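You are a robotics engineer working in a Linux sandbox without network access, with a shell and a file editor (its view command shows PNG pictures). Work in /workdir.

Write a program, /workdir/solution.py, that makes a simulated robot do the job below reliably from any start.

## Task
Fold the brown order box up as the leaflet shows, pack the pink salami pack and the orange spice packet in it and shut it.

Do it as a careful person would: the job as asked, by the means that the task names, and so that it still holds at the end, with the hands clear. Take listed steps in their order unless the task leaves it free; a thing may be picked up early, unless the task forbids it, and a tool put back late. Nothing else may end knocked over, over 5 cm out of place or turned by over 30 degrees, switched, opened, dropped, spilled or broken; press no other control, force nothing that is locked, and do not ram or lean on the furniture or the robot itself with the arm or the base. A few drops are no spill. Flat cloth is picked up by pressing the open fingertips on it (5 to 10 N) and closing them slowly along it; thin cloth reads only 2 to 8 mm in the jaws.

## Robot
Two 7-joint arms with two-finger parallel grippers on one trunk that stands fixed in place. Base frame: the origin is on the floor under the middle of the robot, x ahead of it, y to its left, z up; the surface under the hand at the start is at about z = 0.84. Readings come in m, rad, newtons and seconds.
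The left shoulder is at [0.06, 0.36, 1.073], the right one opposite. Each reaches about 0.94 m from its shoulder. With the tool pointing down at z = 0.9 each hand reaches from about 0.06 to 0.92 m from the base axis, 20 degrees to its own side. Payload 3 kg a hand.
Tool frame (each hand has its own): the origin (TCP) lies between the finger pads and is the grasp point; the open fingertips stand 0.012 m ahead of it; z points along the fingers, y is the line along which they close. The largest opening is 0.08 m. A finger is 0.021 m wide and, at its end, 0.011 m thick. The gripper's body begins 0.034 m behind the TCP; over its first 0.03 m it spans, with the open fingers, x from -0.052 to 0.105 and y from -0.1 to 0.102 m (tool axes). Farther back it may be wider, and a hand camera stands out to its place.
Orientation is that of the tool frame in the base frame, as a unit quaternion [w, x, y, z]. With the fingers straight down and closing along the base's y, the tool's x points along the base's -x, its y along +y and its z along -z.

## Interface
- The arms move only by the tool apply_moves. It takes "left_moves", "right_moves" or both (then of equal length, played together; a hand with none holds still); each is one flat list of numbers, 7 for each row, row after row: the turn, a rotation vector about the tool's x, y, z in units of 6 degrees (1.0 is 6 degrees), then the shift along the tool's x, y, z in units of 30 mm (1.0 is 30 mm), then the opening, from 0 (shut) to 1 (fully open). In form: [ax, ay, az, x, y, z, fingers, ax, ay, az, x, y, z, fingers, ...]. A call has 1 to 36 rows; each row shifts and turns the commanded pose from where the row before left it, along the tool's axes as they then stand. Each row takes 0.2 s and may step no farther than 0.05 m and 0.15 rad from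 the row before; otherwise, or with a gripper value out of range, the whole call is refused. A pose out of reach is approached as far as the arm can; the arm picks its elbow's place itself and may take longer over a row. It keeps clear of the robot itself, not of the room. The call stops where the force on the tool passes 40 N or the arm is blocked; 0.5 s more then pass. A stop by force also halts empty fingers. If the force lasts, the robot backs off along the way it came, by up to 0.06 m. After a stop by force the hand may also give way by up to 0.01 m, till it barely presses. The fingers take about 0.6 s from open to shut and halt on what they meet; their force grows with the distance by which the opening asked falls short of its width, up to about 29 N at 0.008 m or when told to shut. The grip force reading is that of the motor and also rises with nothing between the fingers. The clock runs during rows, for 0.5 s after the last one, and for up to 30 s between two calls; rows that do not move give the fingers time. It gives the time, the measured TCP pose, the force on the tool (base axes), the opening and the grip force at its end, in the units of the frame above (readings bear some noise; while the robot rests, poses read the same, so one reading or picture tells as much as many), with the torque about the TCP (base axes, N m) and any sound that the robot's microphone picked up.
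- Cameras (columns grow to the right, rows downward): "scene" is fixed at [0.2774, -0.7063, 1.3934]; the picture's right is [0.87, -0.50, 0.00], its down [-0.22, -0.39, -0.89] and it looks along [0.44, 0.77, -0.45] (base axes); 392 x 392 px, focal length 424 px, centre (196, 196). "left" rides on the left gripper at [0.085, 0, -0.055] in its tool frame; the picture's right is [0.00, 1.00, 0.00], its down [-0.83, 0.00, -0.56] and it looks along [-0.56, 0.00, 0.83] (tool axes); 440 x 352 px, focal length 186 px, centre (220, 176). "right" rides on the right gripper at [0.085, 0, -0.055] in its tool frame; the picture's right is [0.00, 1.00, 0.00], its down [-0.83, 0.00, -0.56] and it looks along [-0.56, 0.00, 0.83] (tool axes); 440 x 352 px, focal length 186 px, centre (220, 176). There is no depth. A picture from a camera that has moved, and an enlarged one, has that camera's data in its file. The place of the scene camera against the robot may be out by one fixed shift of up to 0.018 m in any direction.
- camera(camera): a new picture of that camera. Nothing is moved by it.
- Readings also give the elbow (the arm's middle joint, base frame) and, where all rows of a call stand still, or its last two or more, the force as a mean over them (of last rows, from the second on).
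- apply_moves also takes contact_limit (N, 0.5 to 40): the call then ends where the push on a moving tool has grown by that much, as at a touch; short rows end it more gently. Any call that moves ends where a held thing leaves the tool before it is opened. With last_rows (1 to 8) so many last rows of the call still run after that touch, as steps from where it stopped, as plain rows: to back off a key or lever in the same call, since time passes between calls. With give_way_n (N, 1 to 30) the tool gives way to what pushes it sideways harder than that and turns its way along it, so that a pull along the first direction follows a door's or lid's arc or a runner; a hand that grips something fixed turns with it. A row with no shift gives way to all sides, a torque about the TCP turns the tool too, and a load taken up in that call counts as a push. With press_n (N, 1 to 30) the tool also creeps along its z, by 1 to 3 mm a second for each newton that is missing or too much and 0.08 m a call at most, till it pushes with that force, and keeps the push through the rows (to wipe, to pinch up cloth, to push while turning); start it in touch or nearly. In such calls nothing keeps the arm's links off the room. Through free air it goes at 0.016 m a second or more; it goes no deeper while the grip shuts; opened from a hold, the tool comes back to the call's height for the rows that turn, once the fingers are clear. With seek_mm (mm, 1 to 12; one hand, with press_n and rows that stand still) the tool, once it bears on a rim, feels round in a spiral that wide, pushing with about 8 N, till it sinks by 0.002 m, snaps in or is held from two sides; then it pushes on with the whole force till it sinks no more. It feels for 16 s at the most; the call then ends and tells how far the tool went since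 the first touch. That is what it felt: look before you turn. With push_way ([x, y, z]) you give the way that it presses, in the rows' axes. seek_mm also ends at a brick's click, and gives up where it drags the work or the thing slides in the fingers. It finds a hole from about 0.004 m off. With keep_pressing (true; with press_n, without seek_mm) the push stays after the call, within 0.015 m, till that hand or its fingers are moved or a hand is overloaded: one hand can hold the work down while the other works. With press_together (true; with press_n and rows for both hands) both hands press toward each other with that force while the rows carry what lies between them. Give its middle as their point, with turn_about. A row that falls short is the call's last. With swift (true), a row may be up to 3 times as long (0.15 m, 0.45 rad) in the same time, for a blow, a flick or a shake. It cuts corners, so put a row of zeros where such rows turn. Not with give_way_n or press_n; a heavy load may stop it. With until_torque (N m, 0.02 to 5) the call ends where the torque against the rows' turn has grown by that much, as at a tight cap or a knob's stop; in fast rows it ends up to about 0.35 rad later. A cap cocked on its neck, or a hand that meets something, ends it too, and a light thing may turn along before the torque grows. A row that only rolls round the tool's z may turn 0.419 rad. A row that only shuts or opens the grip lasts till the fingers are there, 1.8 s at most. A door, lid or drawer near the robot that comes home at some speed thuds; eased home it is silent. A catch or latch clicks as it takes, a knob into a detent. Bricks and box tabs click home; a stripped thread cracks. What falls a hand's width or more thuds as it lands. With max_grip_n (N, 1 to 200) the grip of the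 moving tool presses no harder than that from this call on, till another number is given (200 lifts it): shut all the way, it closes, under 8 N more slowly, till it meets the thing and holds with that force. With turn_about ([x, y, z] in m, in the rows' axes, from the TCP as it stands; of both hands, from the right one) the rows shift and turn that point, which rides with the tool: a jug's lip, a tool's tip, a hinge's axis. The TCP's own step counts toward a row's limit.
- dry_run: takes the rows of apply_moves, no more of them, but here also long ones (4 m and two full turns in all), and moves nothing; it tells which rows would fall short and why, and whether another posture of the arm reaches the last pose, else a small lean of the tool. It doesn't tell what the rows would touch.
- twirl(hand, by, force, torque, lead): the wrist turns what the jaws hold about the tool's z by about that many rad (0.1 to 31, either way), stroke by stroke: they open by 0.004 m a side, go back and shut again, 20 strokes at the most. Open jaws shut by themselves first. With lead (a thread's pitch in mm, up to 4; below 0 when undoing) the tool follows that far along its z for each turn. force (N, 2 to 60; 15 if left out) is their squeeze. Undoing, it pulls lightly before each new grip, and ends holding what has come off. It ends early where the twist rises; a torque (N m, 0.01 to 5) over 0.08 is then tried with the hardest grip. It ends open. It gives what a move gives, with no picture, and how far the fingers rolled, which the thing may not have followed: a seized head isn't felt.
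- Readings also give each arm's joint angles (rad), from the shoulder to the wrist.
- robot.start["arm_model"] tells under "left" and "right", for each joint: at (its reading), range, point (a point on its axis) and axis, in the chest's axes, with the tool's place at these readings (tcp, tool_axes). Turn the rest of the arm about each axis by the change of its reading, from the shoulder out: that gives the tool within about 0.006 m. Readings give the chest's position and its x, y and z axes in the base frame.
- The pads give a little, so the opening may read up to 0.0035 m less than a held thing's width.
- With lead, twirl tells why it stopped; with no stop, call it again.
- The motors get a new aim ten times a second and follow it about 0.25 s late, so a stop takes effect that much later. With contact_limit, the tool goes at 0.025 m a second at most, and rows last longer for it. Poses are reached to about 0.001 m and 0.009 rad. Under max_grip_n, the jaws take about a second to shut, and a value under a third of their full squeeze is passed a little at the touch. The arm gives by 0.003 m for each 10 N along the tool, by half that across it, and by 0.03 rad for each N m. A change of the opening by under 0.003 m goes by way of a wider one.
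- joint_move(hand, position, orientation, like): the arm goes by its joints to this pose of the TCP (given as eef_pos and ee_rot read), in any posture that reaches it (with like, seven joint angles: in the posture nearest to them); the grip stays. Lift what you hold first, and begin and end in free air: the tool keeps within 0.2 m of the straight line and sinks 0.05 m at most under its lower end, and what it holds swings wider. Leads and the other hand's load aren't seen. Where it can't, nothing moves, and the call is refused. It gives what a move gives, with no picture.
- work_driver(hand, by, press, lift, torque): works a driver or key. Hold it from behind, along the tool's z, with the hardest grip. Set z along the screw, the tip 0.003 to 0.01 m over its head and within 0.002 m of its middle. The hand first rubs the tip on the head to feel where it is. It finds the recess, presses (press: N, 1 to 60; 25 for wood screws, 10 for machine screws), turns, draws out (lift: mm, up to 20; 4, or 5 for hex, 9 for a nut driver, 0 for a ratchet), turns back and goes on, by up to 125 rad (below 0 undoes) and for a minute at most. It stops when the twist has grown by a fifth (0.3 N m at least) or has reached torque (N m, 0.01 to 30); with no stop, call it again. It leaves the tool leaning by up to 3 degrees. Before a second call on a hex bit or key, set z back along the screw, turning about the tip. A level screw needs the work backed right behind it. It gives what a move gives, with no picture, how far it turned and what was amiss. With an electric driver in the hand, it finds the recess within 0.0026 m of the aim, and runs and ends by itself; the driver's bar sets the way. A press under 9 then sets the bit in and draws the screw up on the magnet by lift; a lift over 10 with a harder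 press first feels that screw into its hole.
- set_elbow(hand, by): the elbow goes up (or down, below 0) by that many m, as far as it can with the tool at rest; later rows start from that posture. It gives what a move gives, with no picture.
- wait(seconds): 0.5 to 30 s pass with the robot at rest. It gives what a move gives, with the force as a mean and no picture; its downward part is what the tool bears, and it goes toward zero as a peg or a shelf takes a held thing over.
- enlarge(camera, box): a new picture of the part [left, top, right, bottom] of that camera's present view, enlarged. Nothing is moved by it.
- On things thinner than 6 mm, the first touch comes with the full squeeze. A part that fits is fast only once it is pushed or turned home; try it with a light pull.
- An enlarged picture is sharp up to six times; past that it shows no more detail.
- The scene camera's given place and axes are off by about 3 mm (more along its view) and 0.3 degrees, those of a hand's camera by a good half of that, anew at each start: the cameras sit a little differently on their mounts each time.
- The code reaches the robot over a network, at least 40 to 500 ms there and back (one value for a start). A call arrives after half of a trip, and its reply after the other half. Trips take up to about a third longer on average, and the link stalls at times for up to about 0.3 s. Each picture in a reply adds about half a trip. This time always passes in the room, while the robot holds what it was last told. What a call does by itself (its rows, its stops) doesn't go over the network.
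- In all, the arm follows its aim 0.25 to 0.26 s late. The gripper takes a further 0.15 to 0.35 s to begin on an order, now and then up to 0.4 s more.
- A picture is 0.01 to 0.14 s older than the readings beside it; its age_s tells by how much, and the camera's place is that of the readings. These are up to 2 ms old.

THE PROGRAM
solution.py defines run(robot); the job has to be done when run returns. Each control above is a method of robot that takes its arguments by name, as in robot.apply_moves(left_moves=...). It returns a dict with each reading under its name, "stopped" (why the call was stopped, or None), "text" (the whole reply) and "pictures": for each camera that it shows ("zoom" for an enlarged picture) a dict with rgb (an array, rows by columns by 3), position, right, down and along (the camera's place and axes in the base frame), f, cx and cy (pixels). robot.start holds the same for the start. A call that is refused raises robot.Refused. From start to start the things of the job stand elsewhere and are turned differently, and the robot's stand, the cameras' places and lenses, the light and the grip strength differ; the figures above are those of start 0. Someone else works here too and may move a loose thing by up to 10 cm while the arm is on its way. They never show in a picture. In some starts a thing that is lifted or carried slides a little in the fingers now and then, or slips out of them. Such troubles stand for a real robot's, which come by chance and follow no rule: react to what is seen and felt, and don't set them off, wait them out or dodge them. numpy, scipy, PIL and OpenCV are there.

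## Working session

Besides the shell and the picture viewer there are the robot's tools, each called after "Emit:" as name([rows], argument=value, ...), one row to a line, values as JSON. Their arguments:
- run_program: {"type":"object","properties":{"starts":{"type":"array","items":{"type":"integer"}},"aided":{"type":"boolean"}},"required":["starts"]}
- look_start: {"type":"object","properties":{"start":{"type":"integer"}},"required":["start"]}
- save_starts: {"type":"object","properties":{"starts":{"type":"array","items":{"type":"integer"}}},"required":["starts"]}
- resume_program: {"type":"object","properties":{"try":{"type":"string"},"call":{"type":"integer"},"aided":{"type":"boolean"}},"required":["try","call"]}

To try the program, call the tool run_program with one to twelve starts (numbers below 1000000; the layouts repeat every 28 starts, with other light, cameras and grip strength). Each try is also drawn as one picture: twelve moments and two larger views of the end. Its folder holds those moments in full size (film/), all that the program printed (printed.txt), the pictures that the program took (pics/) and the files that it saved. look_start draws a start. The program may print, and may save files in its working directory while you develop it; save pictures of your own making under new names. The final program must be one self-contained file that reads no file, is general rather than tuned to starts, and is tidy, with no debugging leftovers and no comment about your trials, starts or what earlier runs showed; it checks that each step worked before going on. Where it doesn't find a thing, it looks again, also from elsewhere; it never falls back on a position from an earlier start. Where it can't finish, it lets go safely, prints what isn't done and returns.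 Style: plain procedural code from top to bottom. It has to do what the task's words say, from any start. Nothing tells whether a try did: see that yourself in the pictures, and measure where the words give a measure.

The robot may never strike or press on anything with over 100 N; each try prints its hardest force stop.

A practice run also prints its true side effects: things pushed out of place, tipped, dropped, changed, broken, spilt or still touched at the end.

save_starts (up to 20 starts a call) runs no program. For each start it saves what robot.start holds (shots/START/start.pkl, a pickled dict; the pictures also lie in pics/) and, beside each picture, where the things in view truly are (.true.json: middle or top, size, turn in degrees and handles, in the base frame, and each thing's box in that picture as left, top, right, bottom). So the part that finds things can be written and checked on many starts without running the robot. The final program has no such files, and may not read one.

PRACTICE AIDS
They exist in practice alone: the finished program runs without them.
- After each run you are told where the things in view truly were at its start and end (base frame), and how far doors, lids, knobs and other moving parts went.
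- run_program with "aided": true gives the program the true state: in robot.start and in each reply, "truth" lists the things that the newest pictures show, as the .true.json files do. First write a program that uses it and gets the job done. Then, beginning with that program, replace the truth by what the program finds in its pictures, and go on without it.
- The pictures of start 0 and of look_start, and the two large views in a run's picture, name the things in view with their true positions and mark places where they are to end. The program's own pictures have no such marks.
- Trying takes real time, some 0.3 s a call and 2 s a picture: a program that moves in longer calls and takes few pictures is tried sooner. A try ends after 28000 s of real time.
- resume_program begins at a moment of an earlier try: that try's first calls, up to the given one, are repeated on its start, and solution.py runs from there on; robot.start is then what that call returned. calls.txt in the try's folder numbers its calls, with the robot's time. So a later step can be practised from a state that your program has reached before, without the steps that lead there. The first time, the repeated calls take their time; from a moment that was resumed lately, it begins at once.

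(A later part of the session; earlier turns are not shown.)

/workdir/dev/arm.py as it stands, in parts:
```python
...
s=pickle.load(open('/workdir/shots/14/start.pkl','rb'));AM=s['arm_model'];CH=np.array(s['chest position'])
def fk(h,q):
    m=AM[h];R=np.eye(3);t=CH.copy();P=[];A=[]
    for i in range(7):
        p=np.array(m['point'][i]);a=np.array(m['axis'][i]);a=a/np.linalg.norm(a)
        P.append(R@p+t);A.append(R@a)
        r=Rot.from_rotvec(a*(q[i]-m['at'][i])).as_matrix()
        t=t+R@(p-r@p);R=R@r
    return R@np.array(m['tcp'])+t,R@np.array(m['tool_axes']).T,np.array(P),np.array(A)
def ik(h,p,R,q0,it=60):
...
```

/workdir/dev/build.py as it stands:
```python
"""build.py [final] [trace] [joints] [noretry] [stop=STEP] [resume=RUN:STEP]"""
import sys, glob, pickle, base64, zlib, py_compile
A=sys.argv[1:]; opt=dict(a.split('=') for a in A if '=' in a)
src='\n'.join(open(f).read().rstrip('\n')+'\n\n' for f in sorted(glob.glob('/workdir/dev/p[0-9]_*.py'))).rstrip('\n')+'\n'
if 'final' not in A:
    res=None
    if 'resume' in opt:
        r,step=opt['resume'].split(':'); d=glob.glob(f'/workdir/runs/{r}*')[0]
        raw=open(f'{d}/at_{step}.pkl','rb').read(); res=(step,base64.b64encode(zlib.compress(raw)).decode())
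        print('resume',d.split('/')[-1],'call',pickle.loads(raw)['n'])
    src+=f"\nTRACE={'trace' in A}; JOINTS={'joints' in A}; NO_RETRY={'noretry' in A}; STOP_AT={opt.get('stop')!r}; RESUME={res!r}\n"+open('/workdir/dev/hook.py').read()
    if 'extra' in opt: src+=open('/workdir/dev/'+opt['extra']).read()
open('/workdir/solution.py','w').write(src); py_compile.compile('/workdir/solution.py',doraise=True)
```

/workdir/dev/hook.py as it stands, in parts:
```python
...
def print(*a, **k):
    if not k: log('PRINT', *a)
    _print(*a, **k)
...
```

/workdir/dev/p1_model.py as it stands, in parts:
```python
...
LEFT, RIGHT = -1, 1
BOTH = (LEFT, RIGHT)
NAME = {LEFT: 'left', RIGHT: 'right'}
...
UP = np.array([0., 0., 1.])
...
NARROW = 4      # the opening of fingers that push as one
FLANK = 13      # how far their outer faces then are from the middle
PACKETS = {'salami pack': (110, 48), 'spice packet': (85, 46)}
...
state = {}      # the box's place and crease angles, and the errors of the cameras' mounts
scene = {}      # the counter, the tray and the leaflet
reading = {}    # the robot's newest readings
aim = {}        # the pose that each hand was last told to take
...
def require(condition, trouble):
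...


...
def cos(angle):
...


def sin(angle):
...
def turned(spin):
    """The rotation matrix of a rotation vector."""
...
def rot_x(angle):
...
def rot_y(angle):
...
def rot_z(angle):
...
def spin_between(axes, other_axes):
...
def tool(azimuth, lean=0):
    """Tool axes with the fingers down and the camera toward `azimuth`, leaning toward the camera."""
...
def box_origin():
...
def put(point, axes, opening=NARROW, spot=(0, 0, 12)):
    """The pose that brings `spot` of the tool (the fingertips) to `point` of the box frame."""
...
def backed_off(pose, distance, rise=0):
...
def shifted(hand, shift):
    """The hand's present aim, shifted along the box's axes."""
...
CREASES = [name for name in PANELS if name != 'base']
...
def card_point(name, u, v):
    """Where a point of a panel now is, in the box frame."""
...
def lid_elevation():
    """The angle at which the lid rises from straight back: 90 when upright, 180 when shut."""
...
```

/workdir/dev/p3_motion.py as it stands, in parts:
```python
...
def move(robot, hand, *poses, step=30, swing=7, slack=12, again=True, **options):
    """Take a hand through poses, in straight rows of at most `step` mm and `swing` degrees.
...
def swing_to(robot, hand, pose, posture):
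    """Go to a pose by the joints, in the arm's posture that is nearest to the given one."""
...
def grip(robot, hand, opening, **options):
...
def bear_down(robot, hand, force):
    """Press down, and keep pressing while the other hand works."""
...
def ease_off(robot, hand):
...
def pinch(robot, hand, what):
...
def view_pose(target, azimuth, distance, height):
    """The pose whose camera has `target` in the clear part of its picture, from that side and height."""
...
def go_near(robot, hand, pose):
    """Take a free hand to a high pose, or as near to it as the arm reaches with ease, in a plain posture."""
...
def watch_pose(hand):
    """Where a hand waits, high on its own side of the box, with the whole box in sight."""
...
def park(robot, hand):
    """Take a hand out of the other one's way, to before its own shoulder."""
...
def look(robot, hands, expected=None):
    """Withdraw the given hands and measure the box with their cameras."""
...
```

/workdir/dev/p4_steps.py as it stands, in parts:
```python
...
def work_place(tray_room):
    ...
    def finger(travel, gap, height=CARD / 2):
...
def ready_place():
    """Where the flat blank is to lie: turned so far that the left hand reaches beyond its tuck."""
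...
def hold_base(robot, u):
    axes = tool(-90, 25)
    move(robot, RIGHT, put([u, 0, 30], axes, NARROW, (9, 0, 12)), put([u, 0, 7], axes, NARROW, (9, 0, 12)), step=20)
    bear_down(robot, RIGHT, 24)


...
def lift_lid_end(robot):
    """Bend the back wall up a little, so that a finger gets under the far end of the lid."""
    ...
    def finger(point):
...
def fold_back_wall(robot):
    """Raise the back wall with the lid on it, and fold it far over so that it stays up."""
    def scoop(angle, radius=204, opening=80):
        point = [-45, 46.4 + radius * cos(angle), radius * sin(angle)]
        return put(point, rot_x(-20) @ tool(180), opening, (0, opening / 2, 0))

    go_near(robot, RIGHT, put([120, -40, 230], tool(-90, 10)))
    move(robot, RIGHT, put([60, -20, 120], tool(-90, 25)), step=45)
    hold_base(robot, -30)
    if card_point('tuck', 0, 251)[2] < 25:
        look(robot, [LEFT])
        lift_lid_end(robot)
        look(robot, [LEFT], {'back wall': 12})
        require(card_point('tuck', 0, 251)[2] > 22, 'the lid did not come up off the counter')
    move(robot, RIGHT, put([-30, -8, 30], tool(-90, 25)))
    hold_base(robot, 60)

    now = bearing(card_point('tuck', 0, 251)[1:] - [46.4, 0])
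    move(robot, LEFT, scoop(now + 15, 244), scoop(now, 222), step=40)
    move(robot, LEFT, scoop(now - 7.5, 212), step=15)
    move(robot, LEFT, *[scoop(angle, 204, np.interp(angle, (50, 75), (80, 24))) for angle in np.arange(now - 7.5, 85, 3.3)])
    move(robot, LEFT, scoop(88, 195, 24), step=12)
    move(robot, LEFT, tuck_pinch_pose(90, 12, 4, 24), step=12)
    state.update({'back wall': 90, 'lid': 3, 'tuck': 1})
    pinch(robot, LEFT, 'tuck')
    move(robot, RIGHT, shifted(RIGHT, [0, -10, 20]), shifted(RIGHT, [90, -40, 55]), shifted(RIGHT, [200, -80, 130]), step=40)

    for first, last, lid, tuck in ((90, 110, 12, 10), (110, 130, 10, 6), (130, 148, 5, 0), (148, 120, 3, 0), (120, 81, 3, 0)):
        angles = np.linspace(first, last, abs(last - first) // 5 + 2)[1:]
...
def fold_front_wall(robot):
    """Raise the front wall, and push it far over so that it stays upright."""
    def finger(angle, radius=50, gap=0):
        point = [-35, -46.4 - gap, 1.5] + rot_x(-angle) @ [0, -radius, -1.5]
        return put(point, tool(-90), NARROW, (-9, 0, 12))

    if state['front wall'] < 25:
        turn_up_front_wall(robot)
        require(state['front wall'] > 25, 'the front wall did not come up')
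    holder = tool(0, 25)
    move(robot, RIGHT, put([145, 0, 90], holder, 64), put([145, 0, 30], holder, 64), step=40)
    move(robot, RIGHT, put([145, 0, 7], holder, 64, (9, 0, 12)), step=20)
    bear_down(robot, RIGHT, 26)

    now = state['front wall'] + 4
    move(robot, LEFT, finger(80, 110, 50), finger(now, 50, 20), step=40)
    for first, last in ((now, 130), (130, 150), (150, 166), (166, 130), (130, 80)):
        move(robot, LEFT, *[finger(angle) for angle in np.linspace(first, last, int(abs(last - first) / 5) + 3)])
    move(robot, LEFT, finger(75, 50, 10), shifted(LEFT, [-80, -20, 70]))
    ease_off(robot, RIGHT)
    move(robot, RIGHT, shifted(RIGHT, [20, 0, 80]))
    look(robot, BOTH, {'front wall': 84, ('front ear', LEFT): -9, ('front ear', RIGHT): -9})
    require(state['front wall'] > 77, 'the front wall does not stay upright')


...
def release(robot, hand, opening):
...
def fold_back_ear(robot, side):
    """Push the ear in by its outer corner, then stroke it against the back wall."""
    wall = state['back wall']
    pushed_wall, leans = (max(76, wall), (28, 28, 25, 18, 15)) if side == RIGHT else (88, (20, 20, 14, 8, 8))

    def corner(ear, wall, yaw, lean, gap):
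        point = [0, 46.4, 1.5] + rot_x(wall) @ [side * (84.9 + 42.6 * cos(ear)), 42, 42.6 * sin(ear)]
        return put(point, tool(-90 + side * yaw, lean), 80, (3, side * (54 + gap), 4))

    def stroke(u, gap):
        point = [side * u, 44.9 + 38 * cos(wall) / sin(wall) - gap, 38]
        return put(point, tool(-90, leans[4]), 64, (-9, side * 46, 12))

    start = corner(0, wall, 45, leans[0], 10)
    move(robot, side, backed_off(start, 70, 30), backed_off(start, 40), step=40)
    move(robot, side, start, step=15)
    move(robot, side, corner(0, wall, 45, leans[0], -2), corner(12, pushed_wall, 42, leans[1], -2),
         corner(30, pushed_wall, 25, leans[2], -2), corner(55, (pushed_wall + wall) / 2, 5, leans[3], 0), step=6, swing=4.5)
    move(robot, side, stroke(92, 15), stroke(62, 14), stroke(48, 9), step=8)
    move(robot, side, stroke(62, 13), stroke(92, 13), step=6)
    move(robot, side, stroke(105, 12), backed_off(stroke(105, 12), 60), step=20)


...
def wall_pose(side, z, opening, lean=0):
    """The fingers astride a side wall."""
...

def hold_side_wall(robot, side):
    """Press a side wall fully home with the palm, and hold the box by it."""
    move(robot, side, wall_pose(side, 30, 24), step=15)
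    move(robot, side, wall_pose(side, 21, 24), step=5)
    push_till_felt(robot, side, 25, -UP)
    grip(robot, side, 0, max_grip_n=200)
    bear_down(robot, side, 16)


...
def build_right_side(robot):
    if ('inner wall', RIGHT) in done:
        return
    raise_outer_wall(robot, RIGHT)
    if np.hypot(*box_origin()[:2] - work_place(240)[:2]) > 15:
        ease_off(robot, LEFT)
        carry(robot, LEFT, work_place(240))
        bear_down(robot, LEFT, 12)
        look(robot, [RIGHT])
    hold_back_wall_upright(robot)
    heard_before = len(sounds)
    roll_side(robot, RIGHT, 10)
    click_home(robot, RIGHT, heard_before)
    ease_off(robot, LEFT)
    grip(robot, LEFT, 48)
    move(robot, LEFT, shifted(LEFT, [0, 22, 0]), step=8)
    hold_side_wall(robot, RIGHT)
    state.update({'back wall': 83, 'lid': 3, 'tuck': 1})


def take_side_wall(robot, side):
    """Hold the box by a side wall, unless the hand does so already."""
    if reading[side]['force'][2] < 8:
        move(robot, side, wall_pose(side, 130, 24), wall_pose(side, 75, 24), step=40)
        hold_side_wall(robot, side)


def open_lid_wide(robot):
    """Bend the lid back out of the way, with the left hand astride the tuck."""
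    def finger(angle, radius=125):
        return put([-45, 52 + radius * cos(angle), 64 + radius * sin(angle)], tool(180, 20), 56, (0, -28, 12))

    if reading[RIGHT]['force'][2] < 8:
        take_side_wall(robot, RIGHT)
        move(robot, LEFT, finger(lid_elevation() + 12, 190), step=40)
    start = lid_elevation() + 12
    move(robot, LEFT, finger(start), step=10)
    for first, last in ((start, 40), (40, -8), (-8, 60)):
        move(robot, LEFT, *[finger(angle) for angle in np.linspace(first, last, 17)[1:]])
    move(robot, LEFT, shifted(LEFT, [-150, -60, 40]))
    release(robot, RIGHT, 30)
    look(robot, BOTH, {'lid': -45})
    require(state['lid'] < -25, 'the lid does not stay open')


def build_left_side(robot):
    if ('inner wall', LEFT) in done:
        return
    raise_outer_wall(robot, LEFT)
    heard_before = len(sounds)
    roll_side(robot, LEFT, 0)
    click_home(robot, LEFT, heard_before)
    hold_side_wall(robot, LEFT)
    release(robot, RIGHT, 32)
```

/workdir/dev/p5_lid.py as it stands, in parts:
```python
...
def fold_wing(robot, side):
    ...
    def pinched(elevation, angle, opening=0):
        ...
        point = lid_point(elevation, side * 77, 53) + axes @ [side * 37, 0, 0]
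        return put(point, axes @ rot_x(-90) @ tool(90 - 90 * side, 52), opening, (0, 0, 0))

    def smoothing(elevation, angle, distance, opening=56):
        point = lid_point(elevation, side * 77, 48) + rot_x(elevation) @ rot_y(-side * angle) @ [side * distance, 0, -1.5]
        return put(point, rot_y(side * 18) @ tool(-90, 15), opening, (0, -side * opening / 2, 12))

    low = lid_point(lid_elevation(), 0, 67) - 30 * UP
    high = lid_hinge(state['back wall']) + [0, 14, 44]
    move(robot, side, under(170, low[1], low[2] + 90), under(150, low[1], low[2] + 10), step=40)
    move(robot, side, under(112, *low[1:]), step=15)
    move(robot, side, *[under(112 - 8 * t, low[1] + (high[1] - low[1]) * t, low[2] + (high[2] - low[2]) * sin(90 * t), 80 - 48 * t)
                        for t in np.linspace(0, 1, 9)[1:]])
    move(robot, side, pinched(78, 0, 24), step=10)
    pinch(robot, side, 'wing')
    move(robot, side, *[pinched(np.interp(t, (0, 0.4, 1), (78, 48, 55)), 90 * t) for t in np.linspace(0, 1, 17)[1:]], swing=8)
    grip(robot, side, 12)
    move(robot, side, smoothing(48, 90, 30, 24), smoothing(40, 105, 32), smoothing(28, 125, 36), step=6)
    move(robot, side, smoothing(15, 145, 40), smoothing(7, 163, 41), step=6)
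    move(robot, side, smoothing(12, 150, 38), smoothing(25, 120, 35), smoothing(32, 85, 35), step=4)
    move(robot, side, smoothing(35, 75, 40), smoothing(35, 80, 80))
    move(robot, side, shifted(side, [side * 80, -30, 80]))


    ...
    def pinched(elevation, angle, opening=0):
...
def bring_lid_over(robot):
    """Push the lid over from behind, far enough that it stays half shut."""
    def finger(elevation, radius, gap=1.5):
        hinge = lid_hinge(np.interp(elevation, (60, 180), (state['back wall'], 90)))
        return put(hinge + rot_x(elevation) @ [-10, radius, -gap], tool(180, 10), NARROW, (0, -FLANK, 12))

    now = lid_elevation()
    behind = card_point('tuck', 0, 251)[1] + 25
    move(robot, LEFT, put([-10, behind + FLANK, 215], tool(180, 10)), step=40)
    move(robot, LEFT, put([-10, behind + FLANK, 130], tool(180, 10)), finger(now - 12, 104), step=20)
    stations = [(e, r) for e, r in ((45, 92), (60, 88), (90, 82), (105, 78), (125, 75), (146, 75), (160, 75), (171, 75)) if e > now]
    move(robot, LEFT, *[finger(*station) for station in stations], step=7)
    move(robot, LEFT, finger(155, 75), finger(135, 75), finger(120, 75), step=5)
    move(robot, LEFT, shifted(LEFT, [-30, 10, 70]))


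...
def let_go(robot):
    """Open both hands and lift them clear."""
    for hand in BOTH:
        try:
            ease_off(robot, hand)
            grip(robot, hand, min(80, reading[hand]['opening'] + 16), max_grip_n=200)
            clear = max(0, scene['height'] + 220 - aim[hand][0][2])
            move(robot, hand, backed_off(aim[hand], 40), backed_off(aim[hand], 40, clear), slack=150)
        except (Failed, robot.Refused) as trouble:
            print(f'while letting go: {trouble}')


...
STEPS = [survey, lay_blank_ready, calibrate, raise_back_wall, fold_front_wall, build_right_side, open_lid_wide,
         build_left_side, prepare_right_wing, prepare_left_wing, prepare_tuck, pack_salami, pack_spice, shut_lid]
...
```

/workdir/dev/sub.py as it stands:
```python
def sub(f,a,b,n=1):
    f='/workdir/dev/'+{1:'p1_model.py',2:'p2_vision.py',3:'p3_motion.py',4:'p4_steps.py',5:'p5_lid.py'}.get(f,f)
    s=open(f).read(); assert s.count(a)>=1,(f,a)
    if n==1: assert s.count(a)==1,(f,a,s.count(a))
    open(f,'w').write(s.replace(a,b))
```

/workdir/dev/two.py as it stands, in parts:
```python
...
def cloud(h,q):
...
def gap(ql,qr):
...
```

```bash
cd /workdir/dev; cat > /tmp/e1.py <<'E'
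exec(open('/workdir/dev/sub.py').read())
# 1 ear stroke
sub(4,'''    move(robot, side, stroke(92, 15), stroke(62, 14), stroke(48, 9), step=8)
    move(robot, side, stroke(62, 13), stroke(92, 13), step=6)
    move(robot, side, stroke(105, 12), backed_off(stroke(105, 12), 60), step=20)
''','''    move(robot, side, stroke(100, 20), stroke(86, 26), stroke(68, 28), stroke(55, 19), stroke(49, 9), step=8)
    move(robot, side, stroke(55, 20), stroke(68, 29), stroke(86, 31), step=6)
    move(robot, side, stroke(106, 29), backed_off(stroke(106, 29), 60), step=20)
''')
# 2 leaning holder
sub(4,'''    """Hold the box by a side wall, unless the hand does so already."""
    if reading[side]['force'][2] < 8:
        move(robot, side, wall_pose(side, 130, 24), wall_pose(side, 75, 24), step=40)
        hold_side_wall(robot, side)
''','''    """Hold the box by a side wall, leaning clear of the lid's wing, unless the hand does so already."""
    if reading[side]['force'][2] < 8:
        pose = put([side * 85, -16, 36], tool(-90, 30 if side == RIGHT else 8), 30)
        move(robot, side, backed_off(pose, 60, 60), backed_off(pose, 50), step=40)
        move(robot, side, pose, step=12)
        grip(robot, side, 0, max_grip_n=200)
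        require(7 < reading[side]['opening'] < 13, f'the {NAME[side]} hand did not get hold of the side wall')
        bear_down(robot, side, 14)
''')
sub(5,"pinched(78, 0, 24), step=10)\n    pinch(robot, side, 'wing')","pinched(72, 0, 24), step=10)\n    pinch(robot, side, 'wing')")
sub(5,"(78, 48, 55)","(72, 48, 55)")
sub(5,"+ [0, 14, 44]","+ [0, 18, 44]")
# 3
sub(5,"rot_y(side * 18) @ tool(-90, 15)","rot_y(side * 24) @ tool(-90, 15)")
sub(5,"smoothing(7, 163, 41), step=6)","smoothing(7, 163, 41), step=6, slack=40)")
# 4, 5
sub(4,"put([u, 0, 7], axes, NARROW, (9, 0, 12)), step=20)\n    bear_down(robot, RIGHT, 24)","put([u, 0, 16], axes, NARROW, (9, 0, 12)), step=20)\n    bear_down(robot, RIGHT, 24)")
sub(4,'''    move(robot, RIGHT, put([60, -20, 120], tool(-90, 25)), step=45)
    hold_base(robot, -30)
    if card_point('tuck', 0, 251)[2] < 25:
        look(robot, [LEFT])
        lift_lid_end(robot)
        look(robot, [LEFT], {'back wall': 12})
        require(card_point('tuck', 0, 251)[2] > 22, 'the lid did not come up off the counter')
    move(robot, RIGHT, put([-30, -8, 30], tool(-90, 25)))
    hold_base(robot, 60)
''','''    swing_to(robot, RIGHT, put([60, -20, 150], tool(-90, 25)), [-0.1, 0.8, 0.85, 1.6, -1, 0.7, 0.3])
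    if card_point('tuck', 0, 251)[2] < 25:
        hold_base(robot, -30)
        look(robot, [LEFT])
        lift_lid_end(robot)
        ease_off(robot, RIGHT)
        move(robot, RIGHT, shifted(RIGHT, [0, 0, 25]), step=8)
    hold_base(robot, 60)
    look(robot, [LEFT], {'back wall': max(12, state['back wall'])})
    require(card_point('tuck', 0, 251)[2] > 22, 'the lid did not come up off the counter')
''')
sub(4,"def scoop(angle, radius=204, opening=80):","def scoop(angle, radius, opening=80):")
sub(4,"scoop(angle, 204, np.interp","scoop(angle, 202, np.interp")
# 6
sub(5,'''    """Open both hands and lift them clear."""
    for hand in BOTH:
        try:
            ease_off(robot, hand)
            grip(robot, hand, min(80, reading[hand]['opening'] + 16), max_grip_n=200)
            clear = max(0, scene['height'] + 220 - aim[hand][0][2])
            move(robot, hand, backed_off(aim[hand], 40), backed_off(aim[hand], 40, clear), slack=150)
''','''    """Open both hands and take them clear, each to its own side, the higher one first."""
    for hand in sorted(BOTH, key=lambda hand: -reading[hand]['place'][2]):
        try:
            ease_off(robot, hand)
            grip(robot, hand, min(80, reading[hand]['opening'] + 16), max_grip_n=200)
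            place, axes, opening = backed_off(aim[hand], 50)
            aside = max(0, 200 - hand * (state['y'] - place[1]))
            clear = place + [0, -hand * aside, max(0, scene['height'] + 220 - place[2])]
            move(robot, hand, (place, axes, opening), (clear, axes, opening), step=20, slack=150)
''')
# 8
sub(4,"point = [-35, -46.4 - gap, 1.5]","point = [-20, -46.4 - gap, 1.5]")
sub(4,"put([145, 0, 90], holder, 64), put([145, 0, 30], holder, 64), step=40)","put([145, 0, 90], holder, 72), put([145, 0, 30], holder, 72), step=40)")
sub(4,"put([145, 0, 7], holder, 64, (9, 0, 12)), step=20)\n    bear_down(robot, RIGHT, 26)","put([145, 0, 12], holder, 72, (9, 0, 12)), step=20)\n    bear_down(robot, RIGHT, 30)")
E
python3 /tmp/e1.py; python3 build.py trace joints noretry resume=063_start14:prepare_left_wing; cat t_plan.py | head -50
```

```text
resume 063_start14 call 573
import sys,time,glob
exec(''.join(open(f).read()+'\n' for f in sorted(glob.glob('/workdir/dev/p[1-4]_*.py'))))
from top import truth
EDGE={6:575,7:554,17:575,23:603,15:535}
TRAY={4:(640,-300),11:(640,-140),26:(640,-450)}
rng=np.random.default_rng(0); tot=0
for n in (map(int,sys.argv[1:]) if sys.argv[1:] else range(28)):
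    T=truth(n); b=T['brown order box']; scene.update(height=840,bearing=45 if n==1 else 0,edge=EDGE.get(n,503))
    F=rot_z(scene['bearing'])[:2,:2]
    scene['tray']=(np.array(T['small steel tray']['centre'][:2])*1000 if 'small steel tray' in T else np.array(TRAY[n]))@F
    lf=np.array(T['order box leaflet']['centre'][:2])*1000@F if 'order box leaflet' in T else np.array([scene['edge']+350,scene['tray'][1]])
    scene['leaflet']=lf+[-80,220]
    place=complex(*b['centre'][:2])*1000; yaw=b['yaw']; goal=ready_place(); t0=time.time(); out=[]
    for k in range(16):
        off=misplacement(place,yaw,goal)
        c=off>20 and choose_push(place,yaw,goal)
        if not c: break
        out.append(int(c[2])); place,yaw=slid(place,yaw,*c); e=rng.normal(size=3)*[.04,.04,.02]*c[2]; place+=e[0]+1j*e[1]; yaw+=e[2]
    tot+=k
    print(n,np.round(goal),'pushes',out,'off %.0f'%(off),'%.1fs'%((time.time()-t0)/max(k,1)))
print(tot)
```

Emit:
resume_program(try="063_start14", call=573, aided=true)

```text
start 14: the program ran to its end; ended at 580 s after 6 calls; force stops 8, the hardest at 63 N; side effects: none; picture: runs/064_start14/film.png
truly, at the start (base frame, m): brown order box middle [0.607, 0.181, 0.841], turned -86.0 degrees; pink salami pack middle [0.621, -0.201, 0.853], turned -22.0 degrees; brown order box inside top [0.611, 0.181, 0.843], turned -86.0 degrees; orange spice packet middle [0.662, -0.13, 0.852], turned -31.0 degrees; small steel tray middle [0.639, -0.165, 0.846], turned -26.0 degrees; brown order box right inner wall middle [0.619, -0.004, 0.841], turned to -0.0 degrees (shut 90.0, open 0.0); brown order box right wall top middle [0.617, 0.028, 0.841], turned to -0.0 degrees (shut 90.0, open 0.0); brown order box right front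 ear middle [0.539, 0.071, 0.841], turned to -0.0 degrees (shut 90.0, open 0.0); brown order box left front ear middle [0.525, 0.281, 0.841], turned to -0.0 degrees (shut 90.0, open 0.0); brown order box right outer wall middle [0.615, 0.062, 0.841], turned to -0.0 degrees (shut 90.0, open 0.0); brown order box left outer wall middle [0.599, 0.3, 0.841], turned to -0.0 degrees (shut 90.0, open 0.0); brown order box front wall middle [0.531, 0.176, 0.841], turned to 0.0 degrees (shut 90.0, open 0.0); brown order box left wall top middle [0.597, 0.334, 0.841], turned to -0.0 degrees (shut 90.0, open 0.0); brown order box left inner wall middle [0.595, 0.366, 0.841], turned to -0.0 degrees (shut 90.0, open 0.0); brown order box right back ear middle [0.689, 0.081, 0.841], turned to 0.0 degrees (shut 90.0, open 0.0); brown order box left back ear middle [0.676, 0.291, 0.841], turned to 0.0 degrees (shut 90.0, open 0.0)
truly, at the end (base frame, m): brown order box middle [0.561, 0.194, 0.842], turned -50.0 degrees; pink salami pack middle [0.621, -0.201, 0.853], turned -22.0 degrees; brown order box inside top [0.564, 0.196, 0.843], turned -50.0 degrees; orange spice packet middle [0.662, -0.13, 0.852], turned -31.0 degrees; brown order box right front ear middle [0.572, 0.065, 0.842], turned to 0.4 degrees (shut 90.0, open 0.0); brown order box right outer wall middle [0.639, 0.103, 0.842], turned to 0.0 degrees (shut 90.0, open 0.0); brown order box front wall middle [0.503, 0.144, 0.842], turned to -0.0 degrees (shut 90.0, open 0.0); brown order box right wall top middle [0.661, 0.077, 0.842], turned to 0.2 degrees (shut 90.0, open 0.0); brown order box right inner wall middle [0.682, 0.052, 0.842], turned to 0.2 degrees (shut 90.0, open 0.0); brown order box right back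 ear middle [0.687, 0.163, 0.842], turned to 0.2 degrees (shut 90.0, open 0.0); brown order box back wall middle [0.62, 0.244, 0.841], turned to 0.0 degrees (shut 90.0, open 0.0); brown order box left front ear middle [0.436, 0.225, 0.841], turned to -0.7 degrees (shut 90.0, open 0.0); brown order box left outer wall middle [0.484, 0.284, 0.842], turned to 0.0 degrees (shut 90.0, open 0.0); brown order box right lid wing middle [0.741, 0.217, 0.842], turned to 0.1 degrees (shut 90.0, open 0.0); brown order box lid middle [0.677, 0.293, 0.842], turned to 0.2 degrees (shut 90.0, open 0.0); brown order box left back ear middle [0.551, 0.323, 0.842], turned to 0.1 degrees (shut 90.0, open 0.0)
truly, parts that move: brown order box right inner wall turns from 90 (shut) to 0 (open) degrees: -0 at the start, -0 to 0.2 on the way, 0.2 at the end; brown order box right wall top turns from 90 (shut) to 0 (open) degrees: -0 at the start, -0 to 0.2 on the way, 0.2 at the end; brown order box right front ear turns from 90 (shut) to 0 (open) degrees: -0 at the start, -0 to 0.5 on the way, 0.4 at the end; brown order box left front ear turns from 90 (shut) to 0 (open) degrees: -0 at the start, -0.9 to -0 on the way, -0.7 at the end; brown order box right outer wall turns from 90 (shut) to 0 (open) degrees: -0 at the start, -0.4 to 0.2 on the way, 0 at the end; brown order box left outer wall turns from 90 (shut) to 0 (open) degrees: -0 at the start, -0.6 to 0.1 on the way, 0 at the end; brown order box front wall turns from 90 (shut) to 0 (open) degrees: 0 at the start, -0.1 to 0.7 on the way, -0 at the end; brown order box left wall top turns from 90 (shut) to 0 (open) degrees: -0 at the start, -0 to 1.3 on the way, 0.6 at the end
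prepare_left_wing: the right hand did not get hold of the side wall
```

View /workdir/runs/064_start14/film.png

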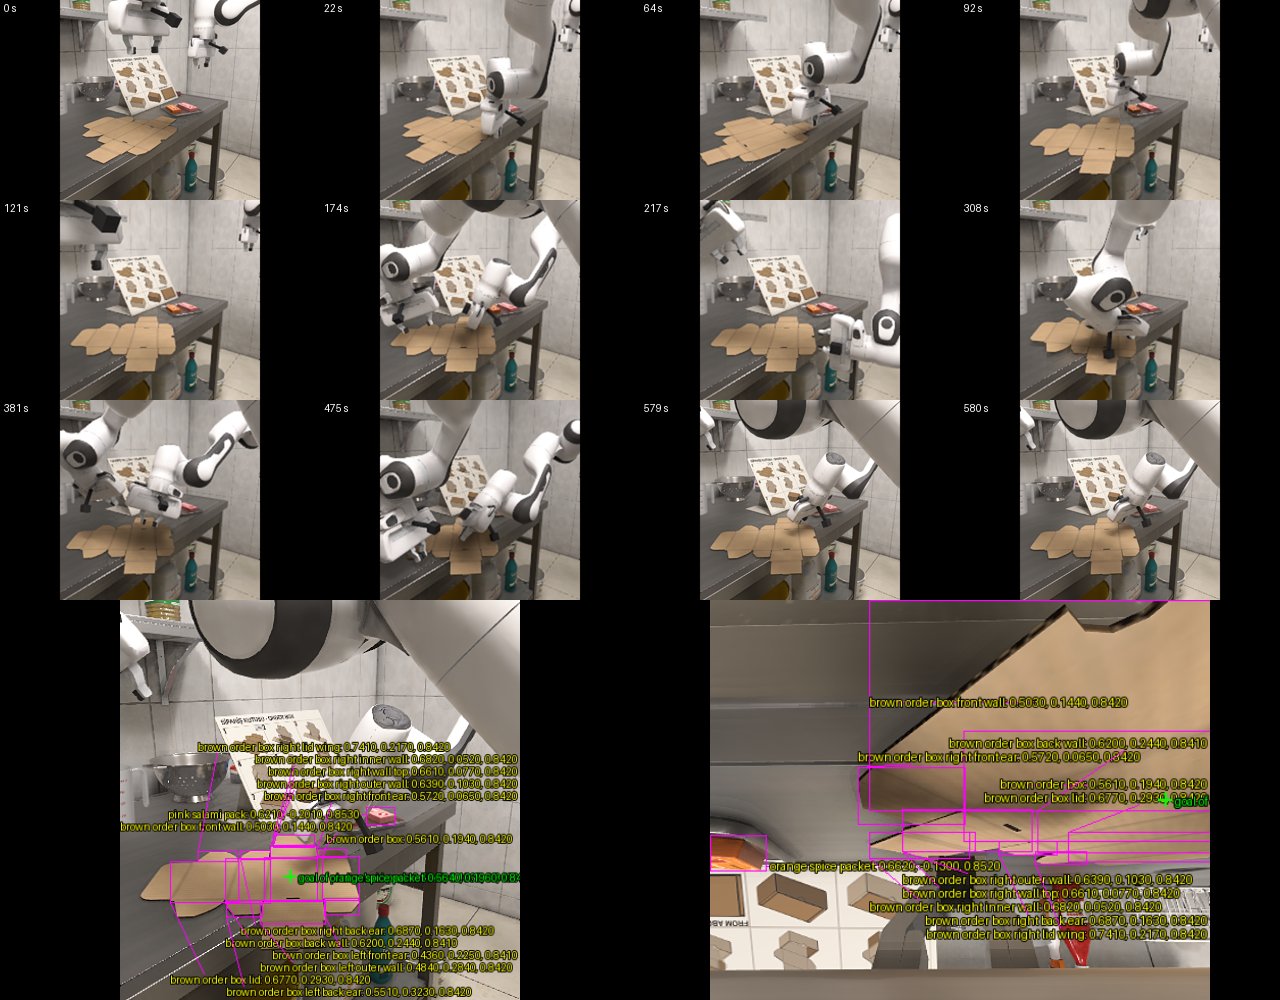

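```bash
cd /workdir/runs; cat 064_start14/log.txt | cut -c1-200; sed -n '135,160p' 064_start14/calls.txt | cut -c1-220; echo; sed -n '135,160p' 063_start14/calls.txt | cut -c1-220
```

```text
== prepare_left_wing call 573 t=573.4 real 1023s
 574 take_side_wall:1143 R 87,-41,78.6 F-1,0,1 w30.2 q0.3,0.5,0.5,2.0,-1.1,0.7,1.6 |  | box -14,-29,41
 576 take_side_wall:1144 R 87,-15,34.8 F0,-1,1 w30.2 q0.3,0.6,0.5,1.9,-1.2,0.7,1.7 |  | box -14,-29,41
 578 take_side_wall:1145 R 87,-15,34.7 F-0,-0,0 w0.1 q0.3,0.6,0.5,1.9,-1.2,0.6,1.7 |  | box -14,-29,41
PRINT prepare_left_wing: the right hand did not get hold of the side wall
== end call 579 t=579.9 real 1034s
135 148.7 s apply_moves
136 148.8 s camera
137 149.6 s apply_moves
138 149.7 s camera
139 151.8 s apply_moves
140 151.9 s camera
141 154.1 s apply_moves
142 154.2 s camera
143 156.1 s apply_moves
144 156.2 s camera
145 159.4 s apply_moves
146 159.4 s camera
147 162.4 s apply_moves
148 162.5 s camera
149 164.8 s apply_moves
150 164.9 s camera
151 165.0 s camera
152 165.1 s camera
153 166.4 s apply_moves
154 166.5 s camera
155 168.5 s apply_moves
156 168.5 s camera
157 170.7 s apply_moves
158 170.8 s camera
159 173.6 s apply_moves
160 173.6 s camera

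135 148.7 s apply_moves
136 148.7 s camera
137 149.5 s apply_moves
138 149.6 s camera
139 151.8 s apply_moves
140 151.8 s camera
141 154.0 s apply_moves
142 154.1 s camera
143 156.1 s apply_moves
144 156.1 s camera
145 159.3 s apply_moves
146 159.4 s camera
147 163.1 s apply_moves
148 163.2 s camera
149 165.5 s apply_moves
150 165.6 s camera
151 165.7 s camera
152 165.8 s camera
153 167.1 s apply_moves
154 167.2 s camera
155 169.2 s apply_moves
156 169.2 s camera
157 171.4 s apply_moves
158 171.5 s camera
159 174.3 s apply_moves
160 174.3 s camera
```

```bash
cd /workdir/dev
cat > kin.py <<'E'
"""offline reach / hand-hand clearance check of the steps: kin.py EDGE TRAY_Y LEAFLET_Y [BEARING]"""
exec(open('/workdir/dev/two.py').read())
import traceback
Q={}; REP={}
def where():
    f=[s for s in traceback.extract_stack() if s.name not in ('move','grip','push','where','goto','sink_to','swing_to','push_till_felt','<module>','go_near','take_view','look','<listcomp>')]
    return f[-1].name if f else '?'
def goto(hand,pose,free=False):
    q,e=arm.ik(NAME[hand],pose[0]/1000,pose[1],Q[hand],25); 
    if e>2e-3:
        for q0 in ([0,0.6,0.3*hand,1.3,0,1.2,q[6]],[-0.3*hand,1.0,0.9*hand,1.3,-0.8*hand,0.9,q[6]]):
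            q2,e2=arm.ik(NAME[hand],pose[0]/1000,pose[1],q0,60)
            if e2<e-1e-3: q,e=q2,e2
    Q[hand]=q
    r=REP.setdefault((STEP,where(),NAME[hand][0]+('*' if free else '')),dict(err=0,j4=9,j6=9,gap=(999,'',''),leaf=999))
    r['err']=max(r['err'],e*1000); r['j4']=min(r['j4'],q[3]); r['j6']=min(r['j6'],q[5]); r['gap']=min(r['gap'],gap(Q[LEFT],Q[RIGHT]))
    P=cloud(NAME[hand],q)[0]; p=P[:,:3]@rot_z(scene['bearing']); z=p[:,2]-840
    dx=scene['leaflet'][0]+0.35*np.clip(z,0,300)-p[:,0]; dy=p[:,1]-scene['leaflet'][1]
    r['leaf']=min(r['leaf'],(np.maximum(np.maximum(dx,dy),z-300)-P[:,3]).min())
    reading[hand].update(place=pose[0].copy(),axes=pose[1],opening=pose[2],joints=q)
def move(robot,hand,*poses,slack=12,**k):
    for pose in poses:
        a=aim[hand]; spin=spin_between(a[1],pose[1]); n=int(np.ceil(max(1,np.linalg.norm(pose[0]-a[0])/50,np.linalg.norm(spin)/15)))
        for t in np.linspace(0,1,n+1)[1:]: goto(hand,(a[0]+(pose[0]-a[0])*t,a[1]@turned(spin*t),pose[2]),slack>50)
        aim[hand]=pose
    reading[hand]['force']=np.zeros(3)
def swing_to(robot,hand,pose,posture):
    Q[hand]=arm.ik(NAME[hand],pose[0]/1000,pose[1],posture,80)[0]; goto(hand,pose); aim[hand]=pose
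def push_till_felt(robot,hand,force,way,**k): reading[hand]['force']=-force*(rot_z(state['yaw'])@way)+3*UP
def resync(hand): pass
def sink_to(robot,hand,pose): move(robot,hand,pose)
def require(c,t): pass
def take_view(robot,hand,pose=None):
    if pose is not None: go_near(robot,hand,pose)
def fit_box(views,expected):
    state.update(expected)
    if STEP=='prepare_right_wing' and expected: state['lid']=-35
    if STEP=='prepare_left_wing' and expected: state['lid']=-35
    if STEP=='prepare_tuck': state['lid']=-40
def search_packet(robot,name): return scene[name],PDIR
def find_packet(view,name,l,w): return scene[name],PDIR
def lies_in_box(robot,name,top): take_view(robot,RIGHT,view_pose(box_origin(), state['yaw'], 30, 330)); return True
class R: Refused=KeyError
edge,ty,ly=map(float,sys.argv[1:4]); scene.update(edge=edge,tray=np.array([edge+140,ty]),leaflet=np.array([edge+250,ly]),bearing=float(sys.argv[4]) if sys.argv[4:] else 0); PDIR=-60
for n in PACKETS: scene[n]=rot_z(scene['bearing'])[:2,:2]@scene['tray']
state.update(dict.fromkeys(CREASES,0)); state.update(zip(('x','y','yaw'),ready_place())); print('ready',np.round(ready_place()),'work',np.round(work_place(340)),np.round(work_place(240)))
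for h in BOTH:
    Q[h]=np.array(arm.AM[NAME[h]]['at']); p,Rr,_,_=arm.fk(NAME[h],Q[h]); aim[h]=(p*1000,Rr,80); reading[h]=dict(place=p*1000,axes=Rr,opening=80,force=np.zeros(3),joints=Q[h])
STEP='start'; park(R,RIGHT); go_near(R,LEFT,watch_pose(LEFT))
for step in STEPS[3:]:
    STEP=step.__name__; step(R)
for k,r in REP.items():
    if (r['err']>2 and '*' not in k[2]) or r['gap'][0]<25 or r['j6']<0.12 or r['leaf']<15 or (r['j4']<0.75 and '*' not in k[2]): print(*k,'err %.0f j4 %.2f j6 %.2f'%(r['err'],r['j4'],r['j6']),r['gap'],'leaf %.0f'%r['leaf'])
E
grep -h "scene {" ../runs/063_*/log.txt | grep -v "mount \[0.0" | sed 's/mount.*//' ; (time python3 kin.py 503 -165 40) > /tmp/k1 2>&1 & python3 kin.py 603 -250 -52 > /tmp/k2 2>&1; wait; cat /tmp/k1 /tmp/k2; python3 -c "
import arm; print(arm.AM['left']['range'])"
```

```text
  scene {'height': 839.8, 'bearing': 0.6, 'salami pack': [681.2, -73.3], 'spice packet': [601.0, -75.4], 'edge': 503.3, 'tray': [640.2, -81.4], 'leaflet': [769.8, 1.5]} 
  scene {'height': 839.8, 'bearing': -0.1, 'salami pack': [616.0, -201.3], 'spice packet': [654.5, -131.4], 'edge': 502.8, 'tray': [635.6, -164.9], 'leaflet': [794.3, 83.7]} 
  scene {'height': 840.0, 'bearing': 0.9, 'salami pack': [635.1, 17.1], 'spice packet': [638.4, -63.4], 'edge': 504.1, 'tray': [636.3, -33.4], 'leaflet': [793.0, 164.1]} 
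  scene {'height': 839.9, 'bearing': -0.4, 'salami pack': [750.8, -215.3], 'spice packet': [749.3, -294.3], 'edge': 602.5, 'tray': [751.6, -250.1], 'leaflet': [861.7, -51.6]} 
  scene {'height': 839.8, 'bearing': 0.5, 'salami pack': [676.0, -68.6], 'spice packet': [755.7, -87.4], 'edge': 553.2, 'tray': [715.2, -84.4], 'leaflet': [848.5, 107.8]} 
  scene {'height': 839.8, 'bearing': 0.5, 'salami pack': [672.4, -103.3], 'spice packet': [616.9, -43.2], 'edge': 503.3, 'tray': [643.9, -79.2], 'leaflet': [799.4, 169.8]} 
ready [565. 180. -52.] work [578. 180. -90.] [578. 180. -90.]
build_left_side fold_front_ear l err 0 j4 2.39 j6 0.53 (18, 'body', 'block') leaf 205
build_left_side raise_side l err 0 j4 2.35 j6 0.67 (20, 'body', 'block') leaf 191
build_left_side roll_side l err 0 j4 1.95 j6 0.57 (5, 'body', 'block') leaf 190
build_left_side click_home l err 0 j4 2.35 j6 0.57 (13, 'body', 'block') leaf 190
build_left_side ease_off l err 0 j4 2.35 j6 0.57 (13, 'body', 'block') leaf 190
build_left_side hold_side_wall l err 0 j4 2.35 j6 0.56 (12, 'body', 'block') leaf 189
build_left_side ease_off r err 0 j4 1.99 j6 0.31 (13, 'body', 'block') leaf 148
build_left_side release r err 0 j4 1.99 j6 0.31 (13, 'body', 'block') leaf 148
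prepare_right_wing fold_wing r err 0 j4 1.45 j6 0.40 (3, 'body', 'cam') leaf 36
prepare_left_wing fold_wing l err 0 j4 1.80 j6 0.42 (17, 'cam', 'body') leaf 123

real	0m40.910s
user	0m30.488s
sys	0m9.314s
ready [665.  70. -36.] work [661.  90. -90.] [661.  63. -90.]
raise_back_wall fold_back_wall r err 0 j4 1.29 j6 0.51 (31, 'body', '5.7') leaf 7
fold_front_wall turn_up_front_wall r err 0 j4 1.42 j6 0.03 (241, 'block', '7.0') leaf 154
open_lid_wide open_lid_wide l err 43 j4 0.12 j6 1.05 (64, 'body', 'body') leaf 129
build_left_side fold_front_ear l err 0 j4 1.99 j6 0.65 (18, 'body', 'block') leaf 196
build_left_side raise_side l err 0 j4 1.96 j6 0.73 (20, 'body', 'block') leaf 202
build_left_side roll_side l err 0 j4 1.65 j6 0.74 (5, 'body', 'block') leaf 179
build_left_side click_home l err 0 j4 1.92 j6 0.74 (13, 'body', 'block') leaf 179
build_left_side ease_off l err 0 j4 1.92 j6 0.74 (13, 'body', 'block') leaf 179
build_left_side hold_side_wall l err 0 j4 1.92 j6 0.73 (12, 'body', 'block') leaf 178
build_left_side ease_off r err 0 j4 1.94 j6 0.53 (13, 'body', 'block') leaf 165
build_left_side release r err 0 j4 1.94 j6 0.53 (13, 'body', 'block') leaf 165
prepare_right_wing fold_wing r err 0 j4 1.38 j6 0.58 (-3, '5.7', '5.7') leaf 53
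prepare_left_wing fold_wing l err 0 j4 1.45 j6 0.58 (17, 'cam', 'body') leaf 131
prepare_tuck fold_tuck l err 0 j4 0.59 j6 0.45 (23, '5.7', '7.0') leaf 96
shut_lid bring_lid_over l err 10 j4 0.53 j6 0.78 (43, 'block', 'block') leaf 83
[[-2.86234, 2.86234], [-1.72788, 1.72788], [-2.86234, 2.86234], [0.10472, 3.03687], [-2.86234, 2.86234], [-0.57596, 3.12414], [-3.64774, 2.07694]]
```

```bash
cd /workdir/dev; cat > /tmp/e2.py <<'E'
exec(open('/workdir/dev/sub.py').read())
sub(4,'''def hold_side_wall(robot, side):
    """Press a side wall fully home with the palm, and hold the box by it."""
    move(robot, side, wall_pose(side, 30, 24), step=15)
    move(robot, side, wall_pose(side, 21, 24), step=5)
    push_till_felt(robot, side, 25, -UP)
    grip(robot, side, 0, max_grip_n=200)
    bear_down(robot, side, 16)
''','''def seat_side_wall(robot, side):
    """Press a side wall fully home with the palm."""
    move(robot, side, wall_pose(side, 30, 24), step=15)
    move(robot, side, wall_pose(side, 21, 24), step=5)
    push_till_felt(robot, side, 25, -UP)
''')
sub(4,'''    hold_side_wall(robot, RIGHT)
''','''    seat_side_wall(robot, RIGHT)
    grip(robot, RIGHT, 0)
    bear_down(robot, RIGHT, 16)
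''')
sub(4,'''    hold_side_wall(robot, LEFT)
    release(robot, RIGHT, 32)''','''    seat_side_wall(robot, LEFT)
    release(robot, LEFT, 24)
    release(robot, RIGHT, 32)
    look(robot, BOTH)''')
sub(4,"30 if side == RIGHT else 8","30 if side == RIGHT else 16")
sub(4,'''    def finger(angle, radius=125):
        return put([-45, 52 + radius * cos(angle), 64 + radius * sin(angle)], tool(180, 20), 56, (0, -28, 12))
''','''    def finger(angle, beyond=0):
        radius, lean = np.interp(angle, (0, 70), (108, 125)) + beyond, np.interp(angle, (0, 70), (12, 0))
        point = [-45, 52 + radius * cos(angle), 64 + radius * sin(angle)]
        return put(point, rot_x(lean) @ tool(180, 20), 56, (0, -28, 12))
''')
sub(4,"finger(lid_elevation() + 12, 190)","finger(lid_elevation() + 12, 65)")
sub(5,"    move(robot, LEFT, put([-10, behind + FLANK, 215], tool(180, 10)), step=40)\n    move(robot, LEFT, put([-10, behind + FLANK, 130], tool(180, 10)), finger","    move(robot, LEFT, put([-30, behind + FLANK, 200], tool(180, 20)), step=40)\n    move(robot, LEFT, put([-20, behind + FLANK, 130], tool(180, 15)), finger")
E
python3 /tmp/e2.py; (python3 kin.py 503 -33 164) > /tmp/k1 2>&1 & python3 kin.py 603 -250 -52 > /tmp/k2 2>&1; wait; cat /tmp/k1 /tmp/k2 | grep -v "^build_left_side.*'body', 'block'"
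```

```text
ready [565. 287. -52.] work [578. 307. -90.] [578. 207. -90.]
prepare_right_wing fold_wing r err 0 j4 1.34 j6 0.41 (4, 'body', 'cam') leaf 36
prepare_left_wing fold_wing l err 0 j4 1.78 j6 0.42 (17, 'cam', 'body') leaf 91
ready [665.  70. -36.] work [661.  90. -90.] [661.  63. -90.]
raise_back_wall fold_back_wall r err 0 j4 1.29 j6 0.51 (31, 'body', '5.7') leaf 7
fold_front_wall turn_up_front_wall r err 0 j4 1.42 j6 0.03 (241, 'block', '7.0') leaf 154
prepare_right_wing fold_wing r err 0 j4 1.38 j6 0.58 (4, 'body', 'cam') leaf 53
prepare_left_wing fold_wing l err 0 j4 1.46 j6 0.56 (17, 'cam', 'body') leaf 131
prepare_tuck fold_tuck l err 0 j4 0.60 j6 0.43 (25, '5.7', '7.0') leaf 96
shut_lid bring_lid_over l err 0 j4 0.66 j6 0.80 (43, 'block', 'block') leaf 83
```

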